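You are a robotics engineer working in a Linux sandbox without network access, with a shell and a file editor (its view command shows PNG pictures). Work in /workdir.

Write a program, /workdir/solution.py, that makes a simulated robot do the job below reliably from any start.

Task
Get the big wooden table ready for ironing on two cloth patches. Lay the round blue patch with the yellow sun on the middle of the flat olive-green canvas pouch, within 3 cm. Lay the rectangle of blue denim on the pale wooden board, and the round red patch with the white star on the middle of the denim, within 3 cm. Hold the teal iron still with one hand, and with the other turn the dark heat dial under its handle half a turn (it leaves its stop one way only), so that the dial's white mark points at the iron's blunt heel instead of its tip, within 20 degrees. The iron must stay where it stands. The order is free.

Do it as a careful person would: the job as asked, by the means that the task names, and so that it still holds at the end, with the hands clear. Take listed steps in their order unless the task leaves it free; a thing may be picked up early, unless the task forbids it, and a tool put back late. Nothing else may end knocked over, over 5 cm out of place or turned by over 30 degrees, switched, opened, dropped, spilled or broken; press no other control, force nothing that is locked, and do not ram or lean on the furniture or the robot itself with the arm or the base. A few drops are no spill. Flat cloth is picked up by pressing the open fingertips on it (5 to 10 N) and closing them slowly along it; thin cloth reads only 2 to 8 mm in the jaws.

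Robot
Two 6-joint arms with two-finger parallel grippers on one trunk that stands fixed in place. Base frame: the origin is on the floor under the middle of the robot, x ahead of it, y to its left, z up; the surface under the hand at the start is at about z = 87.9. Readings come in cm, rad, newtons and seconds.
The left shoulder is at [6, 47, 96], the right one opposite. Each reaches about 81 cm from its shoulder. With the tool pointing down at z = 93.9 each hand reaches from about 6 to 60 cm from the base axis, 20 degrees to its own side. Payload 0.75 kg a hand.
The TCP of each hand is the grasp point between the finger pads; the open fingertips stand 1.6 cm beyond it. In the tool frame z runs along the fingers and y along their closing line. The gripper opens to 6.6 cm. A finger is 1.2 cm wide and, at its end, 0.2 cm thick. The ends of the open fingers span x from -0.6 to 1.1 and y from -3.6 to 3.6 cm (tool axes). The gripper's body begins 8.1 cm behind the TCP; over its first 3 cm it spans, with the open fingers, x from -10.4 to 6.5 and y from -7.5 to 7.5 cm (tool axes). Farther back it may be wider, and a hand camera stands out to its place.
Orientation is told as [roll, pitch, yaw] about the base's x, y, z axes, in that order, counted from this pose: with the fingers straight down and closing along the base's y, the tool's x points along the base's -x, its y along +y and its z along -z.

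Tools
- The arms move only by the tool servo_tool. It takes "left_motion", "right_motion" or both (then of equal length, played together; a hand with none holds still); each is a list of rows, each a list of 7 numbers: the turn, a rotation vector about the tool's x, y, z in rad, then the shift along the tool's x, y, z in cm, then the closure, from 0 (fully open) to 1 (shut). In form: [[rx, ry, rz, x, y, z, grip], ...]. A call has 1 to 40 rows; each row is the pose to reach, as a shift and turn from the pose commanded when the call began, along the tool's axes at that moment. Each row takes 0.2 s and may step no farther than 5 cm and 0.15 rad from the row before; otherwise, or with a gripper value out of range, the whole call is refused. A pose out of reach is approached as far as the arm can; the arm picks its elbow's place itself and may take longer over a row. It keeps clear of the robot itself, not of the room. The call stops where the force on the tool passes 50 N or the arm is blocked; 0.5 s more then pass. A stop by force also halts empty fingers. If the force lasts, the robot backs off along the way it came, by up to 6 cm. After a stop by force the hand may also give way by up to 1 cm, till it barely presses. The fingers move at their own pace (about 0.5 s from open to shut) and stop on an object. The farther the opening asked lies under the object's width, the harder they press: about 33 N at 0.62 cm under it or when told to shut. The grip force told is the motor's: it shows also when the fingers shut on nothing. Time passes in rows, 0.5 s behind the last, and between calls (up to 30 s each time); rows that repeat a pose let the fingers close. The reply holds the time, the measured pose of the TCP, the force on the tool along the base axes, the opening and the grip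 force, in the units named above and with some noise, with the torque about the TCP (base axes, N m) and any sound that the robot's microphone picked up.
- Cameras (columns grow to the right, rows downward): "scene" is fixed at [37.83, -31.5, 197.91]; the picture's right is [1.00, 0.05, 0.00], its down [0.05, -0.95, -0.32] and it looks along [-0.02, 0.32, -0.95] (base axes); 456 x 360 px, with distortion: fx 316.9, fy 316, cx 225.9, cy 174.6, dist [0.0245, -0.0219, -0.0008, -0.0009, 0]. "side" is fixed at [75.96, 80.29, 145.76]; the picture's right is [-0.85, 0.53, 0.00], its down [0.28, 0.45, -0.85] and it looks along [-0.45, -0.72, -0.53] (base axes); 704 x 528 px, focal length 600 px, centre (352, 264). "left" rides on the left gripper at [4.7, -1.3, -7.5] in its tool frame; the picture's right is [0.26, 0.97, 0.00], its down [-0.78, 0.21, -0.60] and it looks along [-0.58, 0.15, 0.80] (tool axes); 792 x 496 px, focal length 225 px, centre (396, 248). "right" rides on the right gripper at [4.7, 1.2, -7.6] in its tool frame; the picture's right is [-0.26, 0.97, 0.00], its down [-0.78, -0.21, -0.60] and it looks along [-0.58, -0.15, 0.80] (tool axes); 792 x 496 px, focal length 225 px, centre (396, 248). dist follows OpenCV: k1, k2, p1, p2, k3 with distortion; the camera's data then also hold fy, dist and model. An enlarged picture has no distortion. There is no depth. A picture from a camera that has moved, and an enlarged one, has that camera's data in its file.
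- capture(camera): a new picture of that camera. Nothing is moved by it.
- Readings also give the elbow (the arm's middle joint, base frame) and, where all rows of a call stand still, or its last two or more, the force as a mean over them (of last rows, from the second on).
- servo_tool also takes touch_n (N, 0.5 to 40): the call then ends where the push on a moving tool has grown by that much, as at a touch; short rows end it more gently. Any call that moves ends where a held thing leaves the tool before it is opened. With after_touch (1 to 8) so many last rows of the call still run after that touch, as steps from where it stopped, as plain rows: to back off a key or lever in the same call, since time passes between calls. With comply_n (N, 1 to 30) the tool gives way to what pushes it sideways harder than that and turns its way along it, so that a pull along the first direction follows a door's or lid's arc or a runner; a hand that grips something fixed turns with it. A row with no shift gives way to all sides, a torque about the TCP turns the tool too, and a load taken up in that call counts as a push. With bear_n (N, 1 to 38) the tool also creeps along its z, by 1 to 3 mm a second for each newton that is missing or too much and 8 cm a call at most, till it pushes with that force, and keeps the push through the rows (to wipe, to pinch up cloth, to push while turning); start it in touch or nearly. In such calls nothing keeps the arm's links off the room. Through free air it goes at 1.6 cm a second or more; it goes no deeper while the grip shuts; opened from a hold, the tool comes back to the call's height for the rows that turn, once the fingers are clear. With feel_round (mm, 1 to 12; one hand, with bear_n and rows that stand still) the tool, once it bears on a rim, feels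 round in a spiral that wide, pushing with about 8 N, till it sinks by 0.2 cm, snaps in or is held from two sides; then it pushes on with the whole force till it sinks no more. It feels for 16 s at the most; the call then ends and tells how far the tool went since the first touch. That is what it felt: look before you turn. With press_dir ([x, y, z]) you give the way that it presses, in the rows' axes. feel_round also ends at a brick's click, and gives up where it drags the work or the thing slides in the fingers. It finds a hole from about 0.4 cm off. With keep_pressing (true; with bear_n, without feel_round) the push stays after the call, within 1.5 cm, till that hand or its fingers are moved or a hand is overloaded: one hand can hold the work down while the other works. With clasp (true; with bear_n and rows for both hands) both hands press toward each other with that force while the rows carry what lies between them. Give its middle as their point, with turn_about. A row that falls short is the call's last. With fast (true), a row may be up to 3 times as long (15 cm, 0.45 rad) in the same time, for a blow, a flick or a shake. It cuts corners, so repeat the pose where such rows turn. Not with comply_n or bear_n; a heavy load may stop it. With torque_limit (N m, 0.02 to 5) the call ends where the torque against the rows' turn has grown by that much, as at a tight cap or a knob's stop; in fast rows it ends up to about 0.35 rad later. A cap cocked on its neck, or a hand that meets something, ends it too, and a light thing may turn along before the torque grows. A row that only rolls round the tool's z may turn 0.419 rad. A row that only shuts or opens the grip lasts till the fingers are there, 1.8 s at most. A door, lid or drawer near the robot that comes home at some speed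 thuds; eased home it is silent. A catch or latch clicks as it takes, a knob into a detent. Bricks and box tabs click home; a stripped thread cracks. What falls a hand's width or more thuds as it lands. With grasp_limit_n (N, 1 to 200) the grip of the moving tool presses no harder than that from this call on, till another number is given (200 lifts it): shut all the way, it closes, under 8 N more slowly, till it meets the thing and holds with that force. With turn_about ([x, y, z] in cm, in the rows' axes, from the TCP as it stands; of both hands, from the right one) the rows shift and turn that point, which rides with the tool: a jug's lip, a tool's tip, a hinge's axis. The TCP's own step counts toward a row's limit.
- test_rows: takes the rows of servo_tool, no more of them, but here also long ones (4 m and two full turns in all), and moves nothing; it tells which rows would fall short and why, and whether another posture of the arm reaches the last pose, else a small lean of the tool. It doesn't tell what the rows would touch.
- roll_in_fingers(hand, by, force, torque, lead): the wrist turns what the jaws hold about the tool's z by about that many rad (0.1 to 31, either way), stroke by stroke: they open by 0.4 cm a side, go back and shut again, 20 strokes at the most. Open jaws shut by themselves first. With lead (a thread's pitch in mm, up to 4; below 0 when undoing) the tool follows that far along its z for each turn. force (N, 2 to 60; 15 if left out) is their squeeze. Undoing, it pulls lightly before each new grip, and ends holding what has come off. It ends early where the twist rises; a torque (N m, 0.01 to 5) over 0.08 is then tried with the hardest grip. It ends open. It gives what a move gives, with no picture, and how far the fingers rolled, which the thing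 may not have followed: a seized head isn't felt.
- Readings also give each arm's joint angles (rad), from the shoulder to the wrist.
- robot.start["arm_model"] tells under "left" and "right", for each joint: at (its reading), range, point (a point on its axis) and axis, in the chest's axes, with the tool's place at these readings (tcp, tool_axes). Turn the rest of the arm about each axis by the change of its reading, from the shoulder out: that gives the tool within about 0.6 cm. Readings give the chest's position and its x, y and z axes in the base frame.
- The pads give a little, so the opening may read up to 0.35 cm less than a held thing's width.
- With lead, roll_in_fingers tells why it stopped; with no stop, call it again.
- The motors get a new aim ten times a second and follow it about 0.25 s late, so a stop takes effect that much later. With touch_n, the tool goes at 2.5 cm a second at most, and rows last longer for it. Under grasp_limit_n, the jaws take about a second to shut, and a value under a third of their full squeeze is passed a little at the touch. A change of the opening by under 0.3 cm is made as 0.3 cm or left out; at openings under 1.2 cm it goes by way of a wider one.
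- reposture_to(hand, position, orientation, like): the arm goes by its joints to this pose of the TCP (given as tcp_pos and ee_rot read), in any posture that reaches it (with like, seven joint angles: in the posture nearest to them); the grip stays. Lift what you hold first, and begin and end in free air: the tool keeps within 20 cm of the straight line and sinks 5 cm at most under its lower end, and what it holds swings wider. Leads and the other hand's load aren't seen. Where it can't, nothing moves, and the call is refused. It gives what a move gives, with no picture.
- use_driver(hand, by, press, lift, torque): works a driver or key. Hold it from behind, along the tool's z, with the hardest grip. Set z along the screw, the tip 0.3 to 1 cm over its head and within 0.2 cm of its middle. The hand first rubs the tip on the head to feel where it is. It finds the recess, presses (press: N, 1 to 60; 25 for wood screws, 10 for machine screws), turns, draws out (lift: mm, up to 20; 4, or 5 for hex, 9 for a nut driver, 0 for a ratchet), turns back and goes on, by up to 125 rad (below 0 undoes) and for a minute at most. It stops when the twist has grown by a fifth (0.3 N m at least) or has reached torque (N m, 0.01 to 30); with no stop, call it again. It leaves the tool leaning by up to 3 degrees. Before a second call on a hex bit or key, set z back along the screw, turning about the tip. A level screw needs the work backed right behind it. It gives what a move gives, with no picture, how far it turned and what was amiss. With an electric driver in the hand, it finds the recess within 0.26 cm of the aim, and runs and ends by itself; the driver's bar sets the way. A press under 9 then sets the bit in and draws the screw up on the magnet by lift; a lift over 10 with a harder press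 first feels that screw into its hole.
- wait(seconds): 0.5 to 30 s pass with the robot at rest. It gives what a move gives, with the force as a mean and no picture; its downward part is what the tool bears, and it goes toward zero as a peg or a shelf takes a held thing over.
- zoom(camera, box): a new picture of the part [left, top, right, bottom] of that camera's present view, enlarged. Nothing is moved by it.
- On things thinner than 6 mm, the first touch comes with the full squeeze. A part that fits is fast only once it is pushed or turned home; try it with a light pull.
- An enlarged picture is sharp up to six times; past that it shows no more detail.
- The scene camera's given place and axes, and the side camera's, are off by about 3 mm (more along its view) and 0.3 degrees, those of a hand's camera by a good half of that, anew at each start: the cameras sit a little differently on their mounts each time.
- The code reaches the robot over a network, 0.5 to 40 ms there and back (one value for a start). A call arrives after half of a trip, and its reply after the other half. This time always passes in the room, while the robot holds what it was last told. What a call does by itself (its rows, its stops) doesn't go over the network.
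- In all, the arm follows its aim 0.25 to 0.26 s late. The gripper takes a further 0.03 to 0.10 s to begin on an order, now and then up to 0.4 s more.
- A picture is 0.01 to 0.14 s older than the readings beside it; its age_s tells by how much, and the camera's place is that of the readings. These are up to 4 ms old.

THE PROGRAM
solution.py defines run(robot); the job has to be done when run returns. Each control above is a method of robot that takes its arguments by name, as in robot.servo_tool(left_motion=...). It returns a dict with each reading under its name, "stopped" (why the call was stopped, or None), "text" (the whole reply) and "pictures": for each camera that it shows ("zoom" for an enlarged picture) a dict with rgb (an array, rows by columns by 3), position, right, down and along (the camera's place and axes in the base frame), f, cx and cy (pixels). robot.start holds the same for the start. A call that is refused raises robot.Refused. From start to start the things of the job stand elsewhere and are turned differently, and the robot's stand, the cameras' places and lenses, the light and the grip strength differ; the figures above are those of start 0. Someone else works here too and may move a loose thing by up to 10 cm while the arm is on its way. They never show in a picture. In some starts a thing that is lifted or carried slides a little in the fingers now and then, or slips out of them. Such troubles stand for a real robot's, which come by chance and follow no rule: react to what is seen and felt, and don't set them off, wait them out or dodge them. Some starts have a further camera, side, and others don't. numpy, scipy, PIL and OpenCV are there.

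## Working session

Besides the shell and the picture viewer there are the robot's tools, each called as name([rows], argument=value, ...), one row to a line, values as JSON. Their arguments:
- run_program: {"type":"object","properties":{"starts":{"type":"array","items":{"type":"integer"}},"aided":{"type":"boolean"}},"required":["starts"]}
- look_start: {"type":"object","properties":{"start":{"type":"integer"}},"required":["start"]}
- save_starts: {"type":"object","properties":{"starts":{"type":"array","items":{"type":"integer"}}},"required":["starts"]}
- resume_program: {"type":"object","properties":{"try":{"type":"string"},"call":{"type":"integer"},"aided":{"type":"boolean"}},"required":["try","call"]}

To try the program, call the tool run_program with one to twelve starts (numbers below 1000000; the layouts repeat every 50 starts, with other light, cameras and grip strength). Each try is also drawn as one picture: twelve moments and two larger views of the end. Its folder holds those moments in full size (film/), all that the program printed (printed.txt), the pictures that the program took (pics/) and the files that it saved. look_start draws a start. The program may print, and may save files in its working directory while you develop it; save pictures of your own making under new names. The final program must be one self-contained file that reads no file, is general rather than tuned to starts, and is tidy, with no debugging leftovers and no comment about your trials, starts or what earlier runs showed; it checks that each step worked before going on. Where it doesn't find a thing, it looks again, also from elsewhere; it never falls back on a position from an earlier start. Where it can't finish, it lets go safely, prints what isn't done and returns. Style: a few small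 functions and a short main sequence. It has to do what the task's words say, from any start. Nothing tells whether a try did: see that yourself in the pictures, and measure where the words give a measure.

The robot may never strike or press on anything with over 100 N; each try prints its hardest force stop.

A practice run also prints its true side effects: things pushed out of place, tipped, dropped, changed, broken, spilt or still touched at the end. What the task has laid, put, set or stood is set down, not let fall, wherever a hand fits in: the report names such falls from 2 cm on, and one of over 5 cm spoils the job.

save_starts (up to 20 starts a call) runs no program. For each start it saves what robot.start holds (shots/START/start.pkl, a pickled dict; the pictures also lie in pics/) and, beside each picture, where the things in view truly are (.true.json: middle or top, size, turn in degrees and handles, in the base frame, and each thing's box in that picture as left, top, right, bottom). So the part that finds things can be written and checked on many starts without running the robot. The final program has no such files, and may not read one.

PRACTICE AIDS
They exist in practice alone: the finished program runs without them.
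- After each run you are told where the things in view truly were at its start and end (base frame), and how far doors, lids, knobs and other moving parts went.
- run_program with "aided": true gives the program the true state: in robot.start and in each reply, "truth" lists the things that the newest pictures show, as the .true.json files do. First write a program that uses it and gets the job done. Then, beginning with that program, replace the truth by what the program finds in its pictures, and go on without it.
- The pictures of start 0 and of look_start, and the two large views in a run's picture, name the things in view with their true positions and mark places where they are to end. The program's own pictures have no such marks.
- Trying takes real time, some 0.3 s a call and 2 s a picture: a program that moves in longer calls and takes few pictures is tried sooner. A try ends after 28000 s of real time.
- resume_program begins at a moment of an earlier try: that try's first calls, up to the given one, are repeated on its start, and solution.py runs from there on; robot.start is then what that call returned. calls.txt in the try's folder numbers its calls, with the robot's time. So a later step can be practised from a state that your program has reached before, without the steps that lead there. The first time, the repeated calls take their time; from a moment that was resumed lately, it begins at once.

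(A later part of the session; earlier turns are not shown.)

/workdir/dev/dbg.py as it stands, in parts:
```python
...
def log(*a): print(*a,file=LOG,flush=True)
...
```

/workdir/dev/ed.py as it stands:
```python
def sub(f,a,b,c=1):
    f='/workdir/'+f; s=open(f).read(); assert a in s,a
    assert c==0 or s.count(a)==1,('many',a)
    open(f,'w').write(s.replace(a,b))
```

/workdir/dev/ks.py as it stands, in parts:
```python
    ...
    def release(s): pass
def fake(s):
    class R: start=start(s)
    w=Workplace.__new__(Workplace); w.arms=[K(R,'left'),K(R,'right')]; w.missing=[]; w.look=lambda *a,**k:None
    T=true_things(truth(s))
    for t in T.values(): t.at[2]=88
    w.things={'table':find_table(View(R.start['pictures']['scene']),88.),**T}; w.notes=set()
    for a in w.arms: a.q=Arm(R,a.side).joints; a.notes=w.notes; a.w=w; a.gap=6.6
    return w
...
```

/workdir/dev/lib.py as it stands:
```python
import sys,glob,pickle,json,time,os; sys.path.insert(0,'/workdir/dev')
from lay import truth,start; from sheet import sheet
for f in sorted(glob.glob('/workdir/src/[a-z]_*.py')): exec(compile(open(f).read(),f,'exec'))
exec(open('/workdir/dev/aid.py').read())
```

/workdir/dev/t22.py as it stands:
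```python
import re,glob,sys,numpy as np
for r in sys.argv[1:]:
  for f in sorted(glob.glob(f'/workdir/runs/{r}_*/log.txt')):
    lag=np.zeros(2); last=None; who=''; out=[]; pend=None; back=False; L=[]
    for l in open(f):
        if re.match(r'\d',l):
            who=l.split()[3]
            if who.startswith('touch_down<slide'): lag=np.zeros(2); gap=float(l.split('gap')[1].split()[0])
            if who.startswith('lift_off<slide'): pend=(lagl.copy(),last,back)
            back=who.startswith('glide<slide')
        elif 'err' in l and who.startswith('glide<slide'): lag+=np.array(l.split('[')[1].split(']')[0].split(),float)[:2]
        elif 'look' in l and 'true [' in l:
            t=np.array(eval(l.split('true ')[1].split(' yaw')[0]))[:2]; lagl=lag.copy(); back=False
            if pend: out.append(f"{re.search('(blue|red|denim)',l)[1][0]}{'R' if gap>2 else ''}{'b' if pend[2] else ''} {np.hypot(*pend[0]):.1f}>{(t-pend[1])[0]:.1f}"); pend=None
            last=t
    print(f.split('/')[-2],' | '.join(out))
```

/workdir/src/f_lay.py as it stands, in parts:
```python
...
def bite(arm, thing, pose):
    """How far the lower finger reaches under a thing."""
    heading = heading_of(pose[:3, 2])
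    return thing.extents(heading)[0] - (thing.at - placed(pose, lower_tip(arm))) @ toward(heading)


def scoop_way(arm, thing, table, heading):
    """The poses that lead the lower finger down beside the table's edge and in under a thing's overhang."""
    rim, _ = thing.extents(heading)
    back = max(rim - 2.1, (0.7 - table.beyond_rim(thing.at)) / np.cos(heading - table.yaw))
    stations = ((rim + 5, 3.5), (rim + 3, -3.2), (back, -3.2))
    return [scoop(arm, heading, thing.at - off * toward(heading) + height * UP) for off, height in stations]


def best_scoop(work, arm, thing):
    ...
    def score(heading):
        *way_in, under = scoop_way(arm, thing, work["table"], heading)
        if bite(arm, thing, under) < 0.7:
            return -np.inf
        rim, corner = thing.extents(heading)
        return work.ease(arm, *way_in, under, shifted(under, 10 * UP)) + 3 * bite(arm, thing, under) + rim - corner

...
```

run_program(starts=[50,121,63,123,1,2,54,55,56,58,62,65], aided=true)

```text
start 50: the program ran to its end; ended at 565 s after 305 calls; force stops 0; side effects: none; picture: runs/059_start50/film.png
truly, at the start (base frame, cm): iron-on patch middle [38.1, 28.9, 88.1], turned -131.0 degrees; stiff canvas pouch middle [48.2, 42.4, 88.9], turned -15.0 degrees; stiffened denim cuff middle [27.9, -36.7, 88.1], turned 171.0 degrees; sanded sign board middle [45.9, -24.2, 88.9], turned -96.0 degrees; sew-on patch middle [33.8, -7.6, 88.1], turned 72.0 degrees; iron middle [44.6, 13.6, 95.5], turned 172.0 degrees; iron heat dial middle [43.1, 13.8, 95.8], turned to 0.0 degrees (shut 0.0, open 270.0); yarn core middle [57.6, -47.5, 90.4], turned -96.0 degrees; thread cone middle [58.9, -54.7, 93.7], turned -146.0 degrees; yarn core middle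 [58.2, -41.5, 90.4], turned -96.0 degrees; yarn core middle [58.8, -35.6, 90.4], turned -96.0 degrees; thread cone middle [64.5, 10.1, 93.7], turned 108.0 degrees
truly, at the end (base frame, cm): iron-on patch middle [48.0, 42.8, 90.1], turned -89.0 degrees; stiff canvas pouch middle [48.2, 42.4, 88.9], turned -15.0 degrees; stiffened denim cuff middle [46.5, -24.3, 90.1], turned -179.0 degrees; sanded sign board middle [45.9, -24.2, 88.9], turned -96.0 degrees; sew-on patch middle [46.3, -24.6, 90.4], turned 28.0 degrees; iron middle [44.9, 13.8, 95.5], turned 173.0 degrees; iron heat dial middle [43.4, 14.0, 95.8], turned to 179.7 degrees (shut 0.0, open 270.0); thread cone middle [58.9, -54.7, 93.7], turned -146.0 degrees
truly, parts that move: iron heat dial turns from 0 (shut) to 270 (open) degrees: 0 at the start, 0 to 179.7 on the way, 179.7 at the end; yarn winder crank turns from 0 (shut) to 360 (open) degrees: 0 at the start, 0 to 0 on the way, 0 at the end; yarn winder spindle turns from 0 (shut) to 360 (open) degrees: 0 at the start, 0 to 0 on the way, 0 at the end
Setback: the blue patch is not where it was.
The table is ready for ironing.

start 121: the program ran to its end; ended at 548 s after 306 calls; force stops 0; side effects: none; picture: runs/059_start121/film.png
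truly, at the start (base frame, cm): iron-on patch middle [33.2, 32.2, 88.5], turned -98.0 degrees; stiff canvas pouch middle [46.3, 38.9, 89.4], turned 103.0 degrees; stiffened denim cuff middle [39.3, -36.7, 88.5], turned 17.0 degrees; sanded sign board middle [53.9, -22.8, 89.4], turned -85.0 degrees; sew-on patch middle [36.3, -20.1, 88.5], turned -23.0 degrees; iron middle [44.4, 12.7, 95.9], turned -157.0 degrees; iron heat dial middle [43.0, 12.1, 96.3], turned to 0.0 degrees (shut 0.0, open 270.0); leather label middle [57.2, 52.3, 88.5], turned -85.0 degrees; leather label middle [58.0, 43.8, 88.5], turned -83.0 degrees; leather label middle [56.4, 60.8, 88.5], turned -85.0 degrees; leather label middle [63.7, 52.9, 88.5], turned -85.0 degrees; badge blank with artwork middle [55.7, 70.3, 89.1], turned -85.0 degrees; leather label middle [64.4, 44.4, 88.5], turned -81.0 degrees
truly, at the end (base frame, cm): iron-on patch middle [47.4, 38.9, 90.5], turned -97.0 degrees; stiff canvas pouch middle [46.3, 38.9, 89.4], turned 103.0 degrees; stiffened denim cuff middle [53.7, -22.8, 90.5], turned 54.0 degrees; sanded sign board middle [53.9, -22.8, 89.4], turned -85.0 degrees; sew-on patch middle [53.5, -22.7, 90.8], turned -26.0 degrees; iron middle [44.3, 12.6, 95.9], turned -157.0 degrees; iron heat dial middle [42.9, 12.0, 96.3], turned to 179.8 degrees (shut 0.0, open 270.0); badge blank with artwork middle [55.7, 70.3, 89.1], turned -85.0 degrees; badge blank with artwork middle [55.1, 77.0, 89.1], turned -85.0 degrees; leather label middle [56.4, 60.8, 88.5], turned -85.0 degrees
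truly, parts that move: iron heat dial turns from 0 (shut) to 270 (open) degrees: 0 at the start, 0 to 179.8 on the way, 179.8 at the end; yarn winder crank turns from 0 (shut) to 360 (open) degrees: 0 at the start, 0 to 0 on the way, 0 at the end
Setback: the denim is not where it was.
The table is ready for ironing.

start 63: the program ran to its end; ended at 537 s after 293 calls; force stops 0; side effects: none; picture: runs/059_start63/film.png
truly, at the start (base frame, cm): iron-on patch middle [37.5, 35.1, 87.6], turned 41.0 degrees; stiff canvas pouch middle [54.9, 42.7, 88.5], turned -74.0 degrees; stiffened denim cuff middle [36.8, -44.8, 87.6], turned 80.0 degrees; sanded sign board middle [49.1, -26.7, 88.5], turned 65.0 degrees; sew-on patch middle [33.1, -22.6, 87.6], turned -37.0 degrees; iron middle [54.9, 5.2, 95.1], turned -103.0 degrees; iron heat dial middle [54.6, 3.8, 95.4], turned to 0.0 degrees (shut 0.0, open 270.0)
truly, at the end (base frame, cm): iron-on patch middle [55.5, 43.1, 89.6], turned 43.0 degrees; stiff canvas pouch middle [54.9, 42.7, 88.5], turned -74.0 degrees; stiffened denim cuff middle [49.3, -26.4, 89.6], turned 89.0 degrees; sanded sign board middle [49.1, -26.7, 88.5], turned 65.0 degrees; sew-on patch middle [50.0, -26.5, 89.9], turned -54.0 degrees; iron middle [55.0, 5.1, 95.1], turned -103.0 degrees; iron heat dial middle [54.7, 3.7, 95.4], turned to 180.2 degrees (shut 0.0, open 270.0)
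truly, parts that move: iron heat dial turns from 0 (shut) to 270 (open) degrees: 0 at the start, 0 to 180.5 on the way, 180.2 at the end; yarn winder crank turns from 0 (shut) to 360 (open) degrees: 0 at the start, 0 to 0 on the way, 0 at the end; yarn winder spindle turns from 0 (shut) to 360 (open) degrees: 0 at the start, 0 to 0 on the way, 0 at the end; arbor press ram slides from 0 (shut) to 61 (open) mm: -0 at the start, -0 to -0 on the way, -0 at the end
The table is ready for ironing.

start 123: the program ran to its end; ended at 622 s after 354 calls; force stops 0; side effects: none; picture: runs/059_start123/film.png
truly, at the start (base frame, cm): iron-on patch middle [37.8, 31.8, 88.0], turned -146.0 degrees; stiff canvas pouch middle [46.8, 44.1, 88.8], turned -177.0 degrees; stiffened denim cuff middle [39.2, -37.1, 88.0], turned 173.0 degrees; sanded sign board middle [52.9, -27.9, 88.8], turned 89.0 degrees; sew-on patch middle [36.1, -16.3, 88.0], turned 142.0 degrees; iron middle [41.1, 9.4, 95.4], turned 79.0 degrees; iron heat dial middle [41.4, 10.9, 95.7], turned to 0.0 degrees (shut 0.0, open 270.0)
truly, at the end (base frame, cm): iron-on patch middle [46.8, 44.0, 90.0], turned -127.0 degrees; stiff canvas pouch middle [46.8, 44.1, 88.8], turned -177.0 degrees; stiffened denim cuff middle [53.6, -28.4, 90.0], turned 178.0 degrees; sanded sign board middle [52.9, -27.9, 88.8], turned 89.0 degrees; sew-on patch middle [54.2, -28.7, 90.3], turned 101.0 degrees; iron middle [41.3, 9.4, 95.4], turned 78.0 degrees; iron heat dial middle [41.6, 10.8, 95.7], turned to 180.1 degrees (shut 0.0, open 270.0)
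truly, parts that move: iron heat dial turns from 0 (shut) to 270 (open) degrees: 0 at the start, 0 to 185 on the way, 180.1 at the end; yarn winder crank turns from 0 (shut) to 360 (open) degrees: 0 at the start, 0 to 0 on the way, 0 at the end
The table is ready for ironing.

start 1: the program ran to its end; ended at 536 s after 293 calls; force stops 0; side effects: none; picture: runs/059_start1/film.png
truly, at the start (base frame, cm): iron-on patch middle [38.5, 37.0, 88.7], turned 4.0 degrees; stiff canvas pouch middle [55.0, 40.5, 89.5], turned 42.0 degrees; stiffened denim cuff middle [32.6, -41.9, 88.7], turned 114.0 degrees; sanded sign board middle [50.7, -30.7, 89.5], turned 81.0 degrees; sew-on patch middle [34.9, -8.7, 88.7], turned -23.0 degrees; iron middle [48.3, 6.0, 96.1], turned -15.0 degrees; iron heat dial middle [49.7, 5.7, 96.4], turned to 0.0 degrees (shut 0.0, open 270.0); yarn core middle [66.9, -47.0, 91.0], turned -93.0 degrees; yarn core middle [66.5, -53.0, 91.0], turned -93.0 degrees
truly, at the end (base frame, cm): iron-on patch middle [55.7, 40.7, 90.7], turned 3.0 degrees; stiff canvas pouch middle [55.0, 40.5, 89.5], turned 42.0 degrees; stiffened denim cuff middle [49.9, -31.1, 90.7], turned 116.0 degrees; sanded sign board middle [50.7, -30.7, 89.5], turned 81.0 degrees; sew-on patch middle [49.8, -31.3, 91.0], turned -71.0 degrees; iron middle [48.4, 6.1, 96.1], turned -15.0 degrees; iron heat dial middle [49.8, 5.7, 96.4], turned to 179.9 degrees (shut 0.0, open 270.0)
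truly, parts that move: iron heat dial turns from 0 (shut) to 270 (open) degrees: 0 at the start, 0 to 179.9 on the way, 179.9 at the end; foil press ram slides from 0 (shut) to 61 (open) mm: -0 at the start, -0 to -0 on the way, -0 at the end; foil press lever turns from 0 (shut) to 75 (open) degrees: -0 at the start, -0 to -0 on the way, -0 at the end; bobbin winder start button slides from 0 (shut) to 4 (open) mm: -0 at the start, -0 to -0 on the way, -0 at the end; bobbin winder power switch turns from 0 (shut) to 90 (open) degrees: 0 at the start, 0 to 0 on the way, 0 at the end
The table is ready for ironing.

start 2: the program ran to its end; ended at 578 s after 315 calls; force stops 0; side effects: none; picture: runs/059_start2/film.png
truly, at the start (base frame, cm): iron-on patch middle [41.6, 31.9, 88.1], turned -103.0 degrees; stiff canvas pouch middle [55.0, 37.0, 89.0], turned 83.0 degrees; stiffened denim cuff middle [41.0, -28.5, 88.1], turned -21.0 degrees; sanded sign board middle [54.2, -22.7, 89.0], turned -90.0 degrees; sew-on patch middle [36.0, -6.6, 88.1], turned -68.0 degrees; iron middle [43.4, 16.9, 95.5], turned 177.0 degrees; iron heat dial middle [41.9, 16.9, 95.9], turned to 0.0 degrees (shut 0.0, open 270.0)
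truly, at the end (base frame, cm): iron-on patch middle [55.2, 37.0, 90.1], turned -98.0 degrees; stiff canvas pouch middle [55.0, 37.0, 89.0], turned 83.0 degrees; stiffened denim cuff middle [54.8, -23.3, 90.1], turned 0.0 degrees; sanded sign board middle [54.2, -22.7, 89.0], turned -90.0 degrees; sew-on patch middle [55.3, -23.4, 90.4], turned -107.0 degrees; iron middle [43.7, 16.9, 95.5], turned 177.0 degrees; iron heat dial middle [42.2, 17.0, 95.9], turned to 179.9 degrees (shut 0.0, open 270.0)
truly, parts that move: iron heat dial turns from 0 (shut) to 270 (open) degrees: 0 at the start, 0 to 179.9 on the way, 179.9 at the end; yarn winder crank turns from 0 (shut) to 360 (open) degrees: 0 at the start, 0 to 0 on the way, 0 at the end; yarn winder spindle turns from 0 (shut) to 360 (open) degrees: 0 at the start, 0 to 0 on the way, 0 at the end
Setback: the blue patch is not where it was.
The table is ready for ironing.

start 54: the program ran to its end; ended at 565 s after 315 calls; force stops 0; side effects: none; picture: runs/059_start54/film.png
truly, at the start (base frame, cm): iron-on patch middle [32.1, 26.5, 88.3], turned -29.0 degrees; stiff canvas pouch middle [46.0, 29.7, 89.1], turned -88.0 degrees; stiffened denim cuff middle [30.7, -35.9, 88.3], turned -142.0 degrees; sanded sign board middle [46.3, -25.1, 89.1], turned -89.0 degrees; sew-on patch middle [35.0, -4.7, 88.3], turned 177.0 degrees; iron middle [35.1, 9.3, 95.7], turned 172.0 degrees; iron heat dial middle [33.6, 9.5, 96.0], turned to 0.0 degrees (shut 0.0, open 270.0); yarn core middle [60.8, -46.7, 90.6], turned -89.0 degrees; yarn core middle [60.6, -40.8, 90.6], turned -89.0 degrees; thread cone middle [62.9, -53.7, 93.9], turned -139.0 degrees; yarn core middle [60.5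, -34.8, 90.6], turned -89.0 degrees; thread cone middle [60.5, 11.3, 93.9], turned 115.0 degrees
truly, at the end (base frame, cm): iron-on patch middle [45.8, 29.6, 90.3], turned -24.0 degrees; stiff canvas pouch middle [46.0, 29.7, 89.1], turned -88.0 degrees; stiffened denim cuff middle [46.0, -25.6, 90.3], turned -122.0 degrees; sanded sign board middle [46.3, -25.1, 89.1], turned -89.0 degrees; sew-on patch middle [46.6, -25.7, 90.6], turned 98.0 degrees; iron middle [35.3, 9.2, 95.7], turned 174.0 degrees; iron heat dial middle [33.8, 9.3, 96.0], turned to 180.0 degrees (shut 0.0, open 270.0); leather label middle [54.4, 58.1, 88.3], turned -89.0 degrees; badge blank with artwork middle [54.0, 79.6, 88.9], turned -89.0 degrees
truly, parts that move: iron heat dial turns from 0 (shut) to 270 (open) degrees: 0 at the start, 0 to 180 on the way, 180 at the end; yarn winder crank turns from 0 (shut) to 360 (open) degrees: 0 at the start, 0 to 0 on the way, 0 at the end
The table is ready for ironing.

start 55: the program ran to its end; ended at 545 s after 301 calls; force stops 0; side effects: none; picture: runs/059_start55/film.png
truly, at the start (base frame, cm): iron-on patch middle [32.9, 46.1, 87.4], turned -10.0 degrees; stiff canvas pouch middle [45.9, 36.0, 88.3], turned -1.0 degrees; stiffened denim cuff middle [42.8, -33.6, 87.4], turned -70.0 degrees; sanded sign board middle [57.4, -18.3, 88.3], turned -83.0 degrees; sew-on patch middle [39.6, -10.8, 87.4], turned -148.0 degrees; iron middle [43.5, 15.3, 94.8], turned 13.0 degrees; iron heat dial middle [45.0, 15.6, 95.2], turned to 0.0 degrees (shut 0.0, open 270.0)
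truly, at the end (base frame, cm): iron-on patch middle [46.6, 36.1, 89.4], turned -28.0 degrees; stiff canvas pouch middle [45.9, 36.0, 88.3], turned -1.0 degrees; stiffened denim cuff middle [57.0, -18.6, 89.4], turned -52.0 degrees; sanded sign board middle [57.4, -18.3, 88.3], turned -83.0 degrees; sew-on patch middle [57.0, -18.8, 89.7], turned 179.0 degrees; iron middle [43.5, 15.3, 94.8], turned 13.0 degrees; iron heat dial middle [45.0, 15.7, 95.2], turned to 180.2 degrees (shut 0.0, open 270.0)
truly, parts that move: iron heat dial turns from 0 (shut) to 270 (open) degrees: 0 at the start, 0 to 180.4 on the way, 180.2 at the end
The table is ready for ironing.

start 56: the program ran to its end; ended at 528 s after 281 calls; force stops 0; side effects: none; picture: runs/059_start56/film.png
truly, at the start (base frame, cm): iron-on patch middle [32.3, 44.1, 88.2], turned -157.0 degrees; stiff canvas pouch middle [44.4, 55.4, 89.1], turned 110.0 degrees; stiffened denim cuff middle [39.5, -23.1, 88.2], turned -92.0 degrees; sanded sign board middle [53.5, -16.1, 89.1], turned -86.0 degrees; sew-on patch middle [38.0, -7.2, 88.2], turned 66.0 degrees; iron middle [44.9, 14.2, 95.6], turned -110.0 degrees; iron heat dial middle [44.4, 12.8, 96.0], turned to 0.0 degrees (shut 0.0, open 270.0)
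truly, at the end (base frame, cm): iron-on patch middle [45.3, 56.2, 90.2], turned -156.0 degrees; stiff canvas pouch middle [44.4, 55.4, 89.1], turned 110.0 degrees; stiffened denim cuff middle [54.1, -15.9, 90.2], turned -88.0 degrees; sanded sign board middle [53.5, -16.1, 89.1], turned -86.0 degrees; sew-on patch middle [54.3, -16.1, 90.5], turned 41.0 degrees; iron middle [44.6, 14.4, 95.6], turned -110.0 degrees; iron heat dial middle [44.1, 13.0, 96.0], turned to 180.2 degrees (shut 0.0, open 270.0)
truly, parts that move: iron heat dial turns from 0 (shut) to 270 (open) degrees: 0 at the start, 0 to 180.5 on the way, 180.2 at the end; yarn winder crank turns from 0 (shut) to 360 (open) degrees: 0 at the start, 0 to 0 on the way, 0 at the end
The table is ready for ironing.

start 58: the program ran to its end; ended at 568 s after 307 calls; force stops 0; side effects: none; picture: runs/059_start58/film.png
truly, at the start (base frame, cm): iron-on patch middle [36.6, 39.6, 87.9], turned 145.0 degrees; stiff canvas pouch middle [48.8, 40.5, 88.8], turned 94.0 degrees; stiffened denim cuff middle [40.2, -31.2, 87.9], turned 122.0 degrees; sanded sign board middle [54.9, -14.9, 88.8], turned -86.0 degrees; sew-on patch middle [40.6, -18.3, 87.9], turned 95.0 degrees; iron middle [42.3, 9.1, 95.4], turned 8.0 degrees; iron heat dial middle [43.8, 9.3, 95.7], turned to 0.0 degrees (shut 0.0, open 270.0)
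truly, at the end (base frame, cm): iron-on patch middle [48.7, 40.3, 89.9], turned 149.0 degrees; stiff canvas pouch middle [48.8, 40.5, 88.8], turned 94.0 degrees; stiffened denim cuff middle [54.5, -15.6, 89.9], turned 133.0 degrees; sanded sign board middle [54.9, -14.9, 88.8], turned -86.0 degrees; sew-on patch middle [54.7, -15.9, 90.2], turned 88.0 degrees; iron middle [42.3, 9.1, 95.4], turned 8.0 degrees; iron heat dial middle [43.7, 9.3, 95.7], turned to 180.3 degrees (shut 0.0, open 270.0)
truly, parts that move: iron heat dial turns from 0 (shut) to 270 (open) degrees: 0 at the start, 0 to 180.8 on the way, 180.3 at the end
The table is ready for ironing.

start 62: the program ran to its end; ended at 644 s after 369 calls; force stops 0; side effects: none; picture: runs/059_start62/film.png
truly, at the start (base frame, cm): iron-on patch middle [36.5, 36.1, 88.1], turned -65.0 degrees; stiff canvas pouch middle [49.5, 37.2, 88.9], turned -81.0 degrees; stiffened denim cuff middle [38.3, -34.0, 88.1], turned 6.0 degrees; sanded sign board middle [54.1, -22.6, 88.9], turned -87.0 degrees; sew-on patch middle [39.6, -21.1, 88.1], turned -77.0 degrees; iron middle [48.3, 10.4, 95.5], turned 113.0 degrees; iron heat dial middle [47.7, 11.8, 95.8], turned to 0.0 degrees (shut 0.0, open 270.0)
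truly, at the end (base frame, cm): iron-on patch middle [49.9, 37.2, 90.1], turned -58.0 degrees; stiff canvas pouch middle [49.5, 37.2, 88.9], turned -81.0 degrees; stiffened denim cuff middle [54.1, -22.0, 90.1], turned 42.0 degrees; sanded sign board middle [54.1, -22.6, 88.9], turned -87.0 degrees; sew-on patch middle [54.6, -21.9, 90.4], turned -75.0 degrees; iron middle [48.0, 10.1, 95.5], turned 111.0 degrees; iron heat dial middle [47.4, 11.5, 95.8], turned to 180.0 degrees (shut 0.0, open 270.0)
truly, parts that move: iron heat dial turns from 0 (shut) to 270 (open) degrees: 0 at the start, 0 to 180 on the way, 180 at the end; yarn winder crank turns from 0 (shut) to 360 (open) degrees: 0 at the start, 0 to 0 on the way, 0 at the end; yarn winder spindle turns from 0 (shut) to 360 (open) degrees: 0 at the start, 0 to 0 on the way, 0 at the end
Setback: the denim is not where it was.
The table is ready for ironing.

start 65: the program ran to its end; ended at 545 s after 319 calls; force stops 0; side effects: none; picture: runs/059_start65/film.png
truly, at the start (base frame, cm): iron-on patch middle [47.9, 21.4, 88.0], turned 139.0 degrees; stiff canvas pouch middle [61.8, 31.5, 88.9], turned -91.0 degrees; stiffened denim cuff middle [41.6, -32.0, 88.0], turned -77.0 degrees; sanded sign board middle [57.9, -37.4, 88.9], turned -95.0 degrees; sew-on patch middle [41.6, -15.5, 88.0], turned -71.0 degrees; iron middle [53.8, 1.8, 95.4], turned 159.0 degrees; iron heat dial middle [52.4, 2.4, 95.8], turned to 0.0 degrees (shut 0.0, open 270.0)
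truly, at the end (base frame, cm): iron-on patch middle [62.1, 31.9, 90.0], turned 147.0 degrees; stiff canvas pouch middle [61.8, 31.5, 88.9], turned -91.0 degrees; stiffened denim cuff middle [57.4, -38.1, 90.0], turned -65.0 degrees; sanded sign board middle [57.9, -37.4, 88.9], turned -95.0 degrees; sew-on patch middle [57.4, -38.3, 90.3], turned -122.0 degrees; iron middle [53.7, 1.6, 95.4], turned 158.0 degrees; iron heat dial middle [52.3, 2.1, 95.8], turned to 180.4 degrees (shut 0.0, open 270.0)
truly, parts that move: iron heat dial turns from 0 (shut) to 270 (open) degrees: 0 at the start, 0 to 180.7 on the way, 180.4 at the end; yarn winder crank turns from 0 (shut) to 360 (open) degrees: 0 at the start, 0 to 0 on the way, 0 at the end; bobbin winder power switch turns from 0 (shut) to 90 (open) degrees: 0 at the start, 0 to 0 on the way, 0 at the end
The table is ready for ironing.
```

```bash
cd /workdir; dev/sm 059; python3 dev/t22.py 059
```

```text
== 059_start1
6 16.8 21.3 33.4 0 ? 
129 16.8 21.3 33.4 180  
181 0.8 21.3 33.4 180  PUT blu [0.7 0. ] [2.4 3.6 1. ] 1.2
233 0.8 0.8 27.0 180  PUT den [-0.7 -0.6] [4.2 6.8 3.9] 1.21
286 0.8 0.8 0.2 180  PUT red [ 0.1 -0.2] [1.4 3.6 0.4] 1.21
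== 059_start121
5 14.8 20.3 17.0 0 ? 
127 14.8 20.3 17.0 178  
173 1.1 20.3 17.0 178  PUT blu [ 1.1 -0.3] [2.5 3.6 1. ] 1.21
185 SETBACK the denim is not where it was
191 1.1 23.8 25.9 178  
247 1.1 0.2 17.7 178  PUT den [-0.3  0. ] [4.3 6.9 3.9] 1.22
299 1.1 0.2 0.2 178  PUT red [-0.2  0.1] [1.6 3.6 0.5] 1.21
== 059_start123
7 15.3 16.6 21.0 0 ? 
124 15.3 16.6 21.0 184  
190 0.1 16.6 21.0 184  PUT blu [-0.  -0.1] [2.3 3.6 0.9] 1.21
243 0.1 0.9 21.2 184  PUT den [ 0.7 -0.5] [1.9 4.3 1.1] 1.19
347 0.1 0.9 0.7 184  PUT red [0.7 0.1] [1.9 3.6 0.7] 1.2
== 059_start2
6 14.3 14.4 22.6 0 ? 
130 14.3 14.4 22.6 180  
142 SETBACK the blue is not where it was
148 12.7 14.4 22.6 180  
202 0.2 14.4 22.6 180  PUT blu [ 0.2 -0.1] [2.4 3.6 1. ] 1.21
256 0.2 0.8 25.3 180  PUT den [ 0.5 -0.6] [2.2 4.3 1.4] 1.21
308 0.2 0.9 0.5 180  PUT red [0.5 0.2] [1.7 3.6 0.6] 1.2
== 059_start50
6 16.8 22.0 29.7 0 ? 
128 16.8 22.0 29.7 178  
140 SETBACK the blue is not where it was
146 15.8 22.0 29.7 178  
200 0.5 22.0 29.7 178  PUT blu [0.1 0.4] [2.2 3.6 0.9] 1.22
248 0.5 0.6 20.9 178  PUT den [ 0.6 -0.1] [2.5 4.3 1.5] 1.2
298 0.5 0.6 0.4 178  PUT red [ 0.1 -0.4] [1.5 3.6 0.5] 1.2
== 059_start54
6 14.2 19.0 31.5 0 ? 
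133 14.2 19.0 31.5 178  
184 0.1 19.0 31.5 178  PUT blu [-0.2 -0.1] [2.1 3.6 0.8] 1.21
237 0.1 0.6 23.6 178  PUT den [-0.3 -0.5] [4.3 6.8 3.9] 1.2
308 0.1 0.6 0.6 178  PUT red [0.5 0.4] [1.8 3.6 0.6] 1.2
== 059_start55
6 16.4 21.1 22.9 0 ? 
129 16.4 21.1 22.9 186  
179 0.8 21.1 22.9 186  PUT blu [ 0.7 -0.1] [3.4 3.6 1.5] 1.21
228 0.8 0.5 18.9 186  PUT den [-0.4 -0.3] [4.2 6.8 3.9] 1.2
294 0.8 0.5 0.2 186  PUT red [ 0.1 -0.2] [2.1 3.6 0.8] 1.21
== 059_start56
6 16.4 15.7 16.0 0 ? 
121 16.4 15.7 16.0 178  
170 1.3 15.7 16.0 178  PUT blu [1.2 0.3] [2.9 3.6 1.2] 1.2
221 1.3 0.6 18.3 178  PUT den [0.6 0.2] [3.  5.5 2.4] 1.2
274 1.3 0.6 0.3 178  PUT red [ 0.2 -0.1] [2.  3.6 0.7] 1.21
== 059_start58
6 12.1 21.9 12.8 0 ? 
130 12.1 21.9 12.8 184  
182 0.1 21.9 12.8 184  PUT blu [-0.1 -0.2] [2.4 3.6 1. ] 1.22
248 0.2 0.7 14.1 184  PUT den [-0.4 -0.7] [4.1 6.7 3.8] 1.22
300 0.2 0.7 0.4 184  PUT red [ 0.2 -0.3] [1.9 3.6 0.7] 1.21
== 059_start62
6 12.9 19.5 13.0 0 ? 
150 12.9 19.5 13.0 180  
215 0.6 19.5 13.0 180  PUT blu [ 0.4 -0.1] [2.3 3.6 0.9] 1.21
229 SETBACK the denim is not where it was
235 0.6 21.8 19.6 180  
293 0.6 0.6 14.6 180  PUT den [0.  0.5] [3.7 6.2 3.5] 1.2
362 0.6 0.6 0.5 180  PUT red [0.5 0.1] [2.  3.6 0.8] 1.2
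== 059_start63
7 18.9 21.7 22.3 0 ? 
125 18.9 21.7 22.3 182  
177 0.8 21.7 22.3 182  PUT blu [0.7 0.2] [2.4 3.6 1. ] 1.2
231 0.8 0.4 16.6 182  PUT den [0.  0.4] [4.3 6.9 3.9] 1.21
286 0.8 0.4 0.7 182  PUT red [0.7 0.1] [1.7 3.6 0.6] 1.21
== 059_start65
6 17.2 17.2 16.5 0 ? 
154 17.2 17.1 16.5 180  
208 0.5 17.1 16.5 180  PUT blu [0.4 0.3] [2.1 3.6 0.8] 1.2
259 0.5 0.8 27.5 180  PUT den [-0.3 -0.8] [4.3 6.9 3.9] 1.19
312 0.5 0.8 0.3 180  PUT red [ 0.1 -0.1] [1.8 3.6 0.6] 1.2
059_start1 b 0.7>-0.3 | d 0.4>-0.1 | r 0.8>-0.3
059_start121 b 0.3>-0.2 | d 0.6>-0.3 | r 0.4>-0.3
059_start123 bb 0.9>0.0 | b 0.8>-0.2 | d 1.2>-0.3 | rb 1.2>0.0 | rb 1.0>0.0 | rb 1.3>0.0 | r 1.3>-0.2
059_start2 b 0.5>-0.2 | d 0.1>-0.2 | r 0.4>-0.2
059_start50 b 1.0>-0.4 | d 0.7>-0.1 | r 0.9>-0.3
059_start54 b 0.9>-0.3 | d 0.6>-0.2 | rb 1.4>0.0 | r 1.5>-0.6
059_start55 bb 1.2>0.0 | d 0.3>-0.1 | rb 1.0>0.2 | r 0.9>-0.2
059_start56 b 0.4>-0.2 | d 0.8>-0.2 | r 0.7>-0.2
059_start58 b 0.9>-0.2 | db 1.3>0.1 | dRb 0.9>-0.2 | r 0.7>-0.2
059_start62 bb 0.9>0.0 | bRb 0.7>-0.2 | d 0.5>-0.2 | rb 0.8>0.0 | rRb 0.8>-0.1
059_start63 b 0.3>-0.2 | d 0.6>-0.3 | r 0.4>-0.2
059_start65 b 0.5>-0.4 | d 0.7>-0.3 | r 0.8>-0.3
```

```bash
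cd /workdir; cat > dev/lk <<'E'
#!/bin/bash
# lk RUN from to: raw log, shortened
awk -v a=$2 -v b=$3 '/^[0-9]/{n=$1} n>=a && n<=b' /workdir/runs/$1/log.txt | grep -v "^  fit" | sed -E 's/ \|(iro|pou|boa|red|blu|den).*//; s/  +/ /g; s/ patch//; s/, /,/g; s/<[a-z_]+ ([0-9])/ \1/' | cut -c1-175
E
chmod +x dev/lk; dev/lk 059_start55 144 172
```

```text
144 252.7 l touch_down<slide 10 [ 0. -0. 0. 0.8] [33.01,45.79,89.19] F [4.2,-2.3,12.3] gap 1.42 0.2 
 look 49 [-0.2 -0. -0. ] [ 0.2 -0.3 -0.2] blue m0.99 s0.66 at [32.9 46. ] 5 d0.1 true [32.9,46.1,87.4] yaw -10.0 tilt 0 |tab 1.0 0.3
146 255.1 l glide<slide 5 [-2.2 1.3 0.1 0.8] [32.89,44.22,89.2] F [6.5,8.8,7.5] gap 1.49 2.3 
 err [0.3 0.9 0. ] [16 4 -4 27 -1 2]
 look 50 [ 0.1 -0. -0. ] [-0. 0.1 -0.1] blue m1.00 s0.68 at [32.8 44.6] 5 d0.2 true [32.7,44.7,87.4] yaw -10.0 tilt 0 |tab 1.0 0.3
148 257.5 l glide<slide 5 [-2.1 1.2 -0.1 0.8] [32.39,41.52,89.21] F [4.5,5.1,5.2] gap 1.42 1.2 
 err [-0.1 -0.3 0. ] [-9 -1 1 -4 0 -2]
 look 51 [ 0. 0.1 -0. ] [0. 0.1 0.1] blue m0.98 s0.69 at [32.3 42.1] 5 d0.3 true [32.3,42.1,87.4] yaw -10.0 tilt 0 |tab 1.0 0.3
150 260.8 l glide<slide 9 [-4.6 3.2 -0.3 0.8] [31.67,36.59,89.18] F [-7.2,18.0,11.6] gap 1.49 2.5 
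 err [ 0.2 0.5 -0. ] [ 15 -5 6 5 -11 9]
 look 52 [-0. 0.3 -0.1] [-0.7 0.2 0.2] blue m0.97 s0.70 at [31.6 38.1] 5 d1.1 true [31.5,37.8,87.4] yaw -10.0 tilt 0 |tab 0.8 0.3
152 263.1 l glide<slide 3 [ 1.3 -1.1 0.4 0.8] [31.68,36.36,89.13] F [2.8,-8.5,19.0] gap 1.42 1.4 
 err [-0.4 -1.7 -0. ] [-41 10 -10 -33 8 -20]
153 264.6 l lift_off<slide 5 [ 0.1 0.7 -6.7 0.8] [32.34,36.66,94.7] F [11.0,-4.1,-2.8] gap 1.39 0.1 
 err [-0.1 0.6 -0.5] [14 3 14 4 -5 10]
 look 53 [ 0. -0.1 0.1] [-0.1 0.3 0.1] blue m0.91 s0.77 at [31.5 37.7] 5 d0.4 true [31.5,37.7,87.4] yaw -9.0 tilt 0 |tab 0.8 0.4
155 266.9 l set_jaws<take_by_faces 1 [-0. -0. 0. 0.] [32.34,36.67,94.71] F [0.8,-1.0,-0.8] gap 6.57 0.1 
156 275.9 l travel<take_by_faces 40 [-5.4 -5.9 1.9 0. ] [24.97,35.92,92.13] F [3.6,-0.9,6.1] gap 6.57 0.1 
157 281.2 l travel<take_by_faces 24 [-1.1 0.6 -3.1 0. ] [24.48,33.57,94.37] F [0.5,-2.7,4.6] gap 6.57 0.2 
 err [-0. -0.1 0.2] [-11 5 -1 9 14 -12]
 look 54 [-1. -0.2 -0.4] [-0.8 1.3 -0.4] blue m0.92 s1.00 at [31.7 37.8] 5 d0.3 true [31.5,37.7,87.4] yaw -9.0 tilt 0 |tab 0.8 0.6
159 284.1 l glide<settle_at_edge 9 [-0.2 -3.6 6.4 0. ] [27.64,35.01,88.0] F [-0.5,-5.2,7.9] gap 6.57 0.1 
 err [ 0.1 -0. 0. ] [ 4 3 -5 -1 1 4]
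 look 55 [-0.2 0. -0. ] [-0. 0.7 -0.2] blue m0.86 s1.00 at [31.8 37.9] 6 d0.1 true [31.5,37.7,87.4] yaw -9.0 tilt 0 |tab 0.8 0.5
161 286.3 l glide<settle_at_edge 5 [-0.2 2.3 2.6 0. ] [30.59,36.74,88.0] F [3.5,-11.9,-8.0] gap 6.57 0.0 
 err [-0. -0. -0.1] [ 0 3 1 2 -4 0]
162 288.1 l glide<settle_at_edge 6 [-0.2 4.4 -2.7 0. ] [30.48,37.05,92.74] F [-1.1,1.6,-11.5] gap 6.57 0.1 
 err [-0. 0.1 -0.1] [ 2 0 3 0 -2 0]
163 290.2 l set_jaws<take_by_faces 8 [ 0. -0. 0. 0.8] [30.55,37.02,92.89] F [0.7,1.7,-10.9] gap 1.29 0.0 
164 291.2 l set_jaws<grip 1 [0. 0. 0. 1.] [30.53,37.03,92.87] F [0.7,1.8,-4.3] gap 0.2 29.0 
165 292.7 l glide<take_by_faces 5 [ 0.1 4.2 -2.7 1. ] [30.33,37.22,97.67] F [1.6,0.1,-11.1] gap 0.2 28.6 
 err [-0.1 0.1 -0.2] [-1 -1 7 2 -6 -1]
166 295.4 l glide<put_by_faces 10 [-8.3 4.8 9.4 1. ] [43.39,35.82,97.55] F [-12.4,5.7,-0.2] gap 0.2 28.6 
 err [-0.2 -0.1 0.1] [ -5 -6 0 -19 1 8]
 look 56 [-0.1 0.5 -0.1] [ 1. -0.4 0.3] pouch m1.00 s0.50 at [45.6 36.1] -1 d0.3 true [45.9,36.0,88.3] yaw -1.0 tilt 0 
168 297.6 l glide<settle 5 [-0. -3.2 1.5 1. ] [43.46,35.51,94.63] F [2.8,-1.5,7.4] gap 0.2 28.9 
 err [0.2 0. 0.1] [ 2 1 -7 -7 2 9]
169 298.6 l glide<settle 2 [-0. 0.1 -0.2 1. ] [43.28,35.5,94.37] F [6.4,-3.9,4.2] gap 0.2 29.0 
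 err [-0.1 0. -0.2] [ 0 3 6 13 -2 -13]
170 299.6 l glide<settle 2 [-0.4 1.2 -0.4 1. ] [43.24,35.47,94.34] F [0.0,0.8,-11.2] gap 0.2 29.3 
 err [-0.1 0. -0.3] [ 0 3 3 0 -2 -1]
171 302.7 l set_jaws<put_by_faces 12 [ 0. -0. 0. 0.] [43.3,35.41,94.52] F [-2.1,3.2,-9.3] gap 6.57 0.1 
172 303.8 l glide<settle 3 [ 0. -0.2 2.1 0. ] [44.74,35.85,94.11] F [-12.8,5.4,2.0] gap 6.57 0.0 
 err [-0. -0. 0.1] [-1 -3 2 4 0 2]
```

```bash
cd /workdir/dev; python3 - <<'E'
from ed import sub
sub('src/f_lay.py','bite(arm, thing, under) < 0.7','bite(arm, thing, under) < 0.9')
sub('dev/ks.py','def fake(s):','''_t=lib.take_by_faces
def _take(w,arm,thing,h):
    b=bite(arm,thing,scoop_way(arm,thing,w['table'],h)[-1])
    if b<1.25: w.notes.add(f'bite{b:.2f}')
    return _t(w,arm,thing,h)
lib.take_by_faces=_take
def fake(s):''')
E
time OMP_NUM_THREADS=1 python3 ks.py 4
```

```text
0 v0 blu [38. 29.]>[32. 30.] ['bite1.18']
0 v2 blu [45. 26.]>[32. 27.] ['bite1.12']
0 v3 red [ 30. -11.]>[ 28. -11.] ['bite1.15']
1 v0 blu [38. 37.]>[30. 32.] ['bite1.23']
1 v0 red [35. -9.]>[28. -8.] ['bite1.16']
1 v1 blu [33. 40.]>[30. 34.] ['bite1.14']
1 v2 blu [38. 42.]>[30. 33.] ['bite1.12']
2 v1 red [41. -5.]>[33. -5.] ['bite1.09']
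2 v3 red [40. -4.]>[33. -4.] ['bite1.21']
3 v0 blu [46. 28.]>[44. 28.] ['bite1.11']
3 v1 blu [46. 32.]>[44. 32.] ['bite1.12']
3 v1 red [ 45. -25.]>[ 38. -24.] ['bite1.19']
3 v2 blu [49. 35.]>[44. 33.] ['bite1.16']
3 v2 red [ 42. -15.]>[ 39. -15.] ['bite1.12']
4 v1 red [30. -3.]>[26. -3.] ['bite1.25']
4 v2 red [31. -2.]>[26. -2.] ['bite1.11']
4 v3 blu [31. 22.]>[26. 22.] ['bite1.15']
4 v3 red [ 29. -11.]>[ 27. -11.] ['bite1.12']
5 v0 red [ 40. -11.]>[ 37. -11.] ['bite1.12']
5 v1 blu [39. 48.]>[31. 43.] ['bite1.04']
5 v1 red [ 45. -19.]>[ 38. -19.] ['bite1.19']
5 v2 blu [40. 49.]>[31. 42.] ['bite0.99']
5 v2 red [ 44. -14.]>[ 38. -15.] ['bite1.24']
5 v3 blu [42. 47.]>[31. 44.] ['bite0.97']
5 v3 red [ 42. -15.]>[ 38. -15.] ['bite1.16']
6 v0 red [38. -7.]>[34. -8.] ['bite1.20']
6 v1 blu [35. 41.]>[31. 35.] ['bite1.12']
6 v1 red [ 37. -11.]>[ 34. -11.] ['bite1.12']
6 v2 red [ 41. -15.]>[ 34. -15.] ['bite1.21']
6 v3 blu [37. 43.]>[31. 34.] ['bite1.25']
6 v3 red [ 42. -11.]>[ 34. -12.] ['bite1.10']
7 v0 blu [38. 34.]>[36. 33.] ['bite1.22']
7 v1 red [37. -5.]>[33. -4.] ['bite1.22']
7 v2 blu [41. 25.]>[35. 23.] ['slide:hit0.1']
7 v2 red [40. -3.]>[33. -2.] ['bite1.13']
7 v3 red [36. -3.]>[33. -2.] ['bite1.13']
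8 v0 blu [37. 40.]>[32. 35.] ['bite1.16']
8 v0 red [ 41. -18.]>[ 36. -19.] ['bite1.20']
8 v1 red [ 42. -11.]>[ 36. -12.] ['bite1.24']
8 v2 blu [33. 47.]>[32. 35.] ['bite1.25']
8 v2 red [ 40. -10.]>[ 36. -11.] ['bite1.15']
8 v3 red [ 41. -13.]>[ 36. -14.] ['bite1.15']
9 v0 red [32. -6.]>[28. -6.] ['bite1.19']
9 v1 blu [35. 45.]>[28. 33.] ['bite1.12']
9 v1 den [ 41. -46.]>[ 28. -24.] []
9 v2 blu [33. 38.]>[28. 32.] ['bite1.07']
9 v2 red [ 34. -16.]>[ 28. -16.] ['bite1.24']
9 v3 blu [35. 30.]>[28. 28.] ['bite1.13']
10 v0 blu [41. 34.]>[38. 32.] ['bite1.20']
10 v1 blu [43. 43.]>[38. 36.] ['bite1.17']
10 v3 blu [41. 39.]>[38. 33.] ['bite1.22']
10 v3 red [ 38. -20.]>[ 32. -20.] ['bite1.23']
11 v0 red [36. -7.]>[34. -7.] ['bite1.13']
11 v1 blu [47. 51.]>[35. 41.] ['bite1.04']
11 v1 red [ 38. -12.]>[ 34. -12.] ['bite1.20']
11 v2 red [ 41. -11.]>[ 34. -11.] ['bite1.11']
11 v3 blu [45. 53.]>[35. 39.] ['bite1.05']
11 v3 red [ 37. -11.]>[ 34. -11.] ['bite1.25']
12 v0 blu [36. 36.]>[32. 32.] ['bite1.25']
12 v0 red [ 40. -21.]>[ 35. -21.] ['bite1.12']
12 v1 blu [39. 41.]>[32. 34.] ['bite1.24']
12 v1 red [ 41. -15.]>[ 34. -15.] ['bite1.22']
12 v2 blu [37. 31.]>[32. 29.] ['bite1.13']
12 v2 red [ 37. -15.]>[ 35. -15.] ['bite1.14']
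12 v3 red [ 42. -16.]>[ 35. -17.] ['bite1.15']
13 v0 red [ 33. -23.]>[ 26. -22.] ['bite1.15']
13 v1 blu [43. 28.]>[30. 25.] ['bite1.11']
13 v2 blu [33. 37.]>[30. 31.] ['bite1.21']
13 v3 red [ 30. -25.]>[ 26. -25.] ['bite1.22']
14 v0 blu [35. 35.]>[30. 32.] ['bite1.14']
14 v2 blu [37. 31.]>[30. 29.] ['bite1.05']
14 v2 red [31. -3.]>[27. -2.] ['bite1.18']
14 v3 blu [43. 29.]>[30. 28.] ['bite1.06']
15 v0 blu [48. 21.]>[35. 22.] ['bite1.14']
15 v2 blu [53. 18.]>[35. 19.] ['bite1.23']
16 v0 blu [36. 37.]>[35. 35.] ['bite1.11']
16 v1 blu [44. 38.]>[35. 34.] ['bite1.24']
16 v2 blu [46. 36.]>[35. 32.] ['bite1.22']
16 v2 red [ 37. -22.]>[ 35. -22.] ['bite1.15']
17 v0 blu [44. 45.]>[34. 32.] ['bite1.24']
17 v1 blu [49. 53.]>[34. 32.] ['bite1.15']
17 v1 red [36. -9.]>[31. -9.] ['bite1.11']
17 v2 blu [46. 53.]>[34. 32.] ['bite1.22']
17 v3 blu [47. 50.]>[35. 35.] ['bite1.07']
17 v3 red [ 34. -18.]>[ 30. -18.] ['bite1.18']
18 v0 red [34. -8.]>[30. -8.] ['bite1.17']
18 v1 red [ 34. -13.]>[ 30. -13.] ['bite1.23']
18 v2 red [ 35. -12.]>[ 30. -12.] ['bite1.16']
19 v0 blu [39. 48.]>[32. 38.] ['bite1.00']
19 v0 red [ 34. -12.]>[ 32. -12.] ['bite1.12']
19 v1 blu [44. 50.]>[32. 40.] ['bite1.02']
19 v1 red [ 39. -15.]>[ 32. -15.] ['bite1.11']
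19 v2 blu [43. 50.]>[32. 40.] ['bite1.04']
19 v3 blu [36. 44.]>[32. 37.] ['bite1.19']
19 v3 red [39. -9.]>[32. -9.] ['bite1.12']
20 v0 blu [33. 44.]>[26. 34.] ['bite1.20']
20 v0 red [ 36. -16.]>[ 29. -16.] ['bite1.17']
20 v2 red [ 32. -10.]>[ 28. -10.] ['bite1.20']
20 v3 red [ 33. -12.]>[ 28. -12.] ['bite1.10']
21 v0 blu [33. 32.]>[30. 30.] ['bite1.22']
21 v0 red [ 36. -20.]>[ 34. -20.] ['bite1.16']
21 v1 blu [35. 37.]>[29. 35.] ['bite1.14']
21 v2 blu [36. 37.]>[29. 34.] ['bite1.11']
21 v2 red [ 36. -11.]>[ 34. -11.] ['bite1.16']
21 v3 red [ 38. -16.]>[ 34. -17.] ['bite1.18']
22 v0 blu [34. 39.]>[31. 35.] ['bite1.13']
22 v1 blu [35. 45.]>[31. 34.] ['bite1.24']
22 v1 red [ 36. -20.]>[ 34. -20.] ['bite1.17']
22 v2 blu [38. 40.]>[31. 36.] ['bite1.18']
22 v2 red [ 36. -17.]>[ 34. -17.] ['bite1.12']
22 v3 blu [38. 37.]>[31. 33.] ['bite1.08']
23 v0 red [ 36. -16.]>[ 29. -16.] ['bite1.13']
23 v1 blu [33. 25.]>[28. 25.] ['bite1.13']
23 v1 red [ 32. -11.]>[ 29. -11.] ['bite1.24']
23 v2 blu [34. 33.]>[28. 31.] ['bite1.19']
23 v2 red [ 33. -23.]>[ 29. -23.] ['bite1.19']
23 v3 blu [35. 28.]>[28. 28.] ['bite1.08']
24 v1 red [ 38. -11.]>[ 34. -11.] ['bite1.21']
24 v2 red [ 37. -12.]>[ 34. -13.] ['bite1.25']
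24 v3 blu [37. 22.]>[32. 22.] ['bite1.17']
25 v0 blu [36. 32.]>[31. 28.] ['bite1.23']
25 v2 blu [37. 26.]>[31. 26.] ['bite1.17']
25 v3 blu [35. 27.]>[31. 27.] ['bite1.15']
25 v3 red [ 37. -13.]>[ 30. -13.] ['bite1.19']
26 v1 blu [32. 49.]>[29. 33.] ['bite1.17']
26 v1 red [33. -3.]>[28. -3.] ['bite1.15']
26 v2 blu [37. 41.]>[29. 31.] ['bite1.20']
26 v2 red [32. -3.]>[28. -3.] ['bite1.21']
26 v3 red [34. -0.]>[28.  2.] ['bite1.25']
27 v0 blu [30. 29.]>[28. 29.] ['bite1.19']
27 v2 blu [33. 36.]>[28. 31.] ['bite1.19']
27 v3 red [ 41. -17.]>[ 34. -18.] ['bite1.16']
28 v2 blu [38. 40.]>[36. 36.] ['bite1.10']
29 v1 blu [31. 39.]>[27. 33.] ['bite1.13']
29 v1 red [54. -5.]>[29. -6.] ['bite1.20']
29 v2 blu [30. 44.]>[27. 33.] ['bite1.25']
29 v2 red [ 43. -11.]>[ 30. -12.] ['bite1.16']
29 v3 red [41. -1.]>[29. -2.] ['bite1.25']
real	5m27.481s
user	10m48.165s
sys	0m1.202s
```

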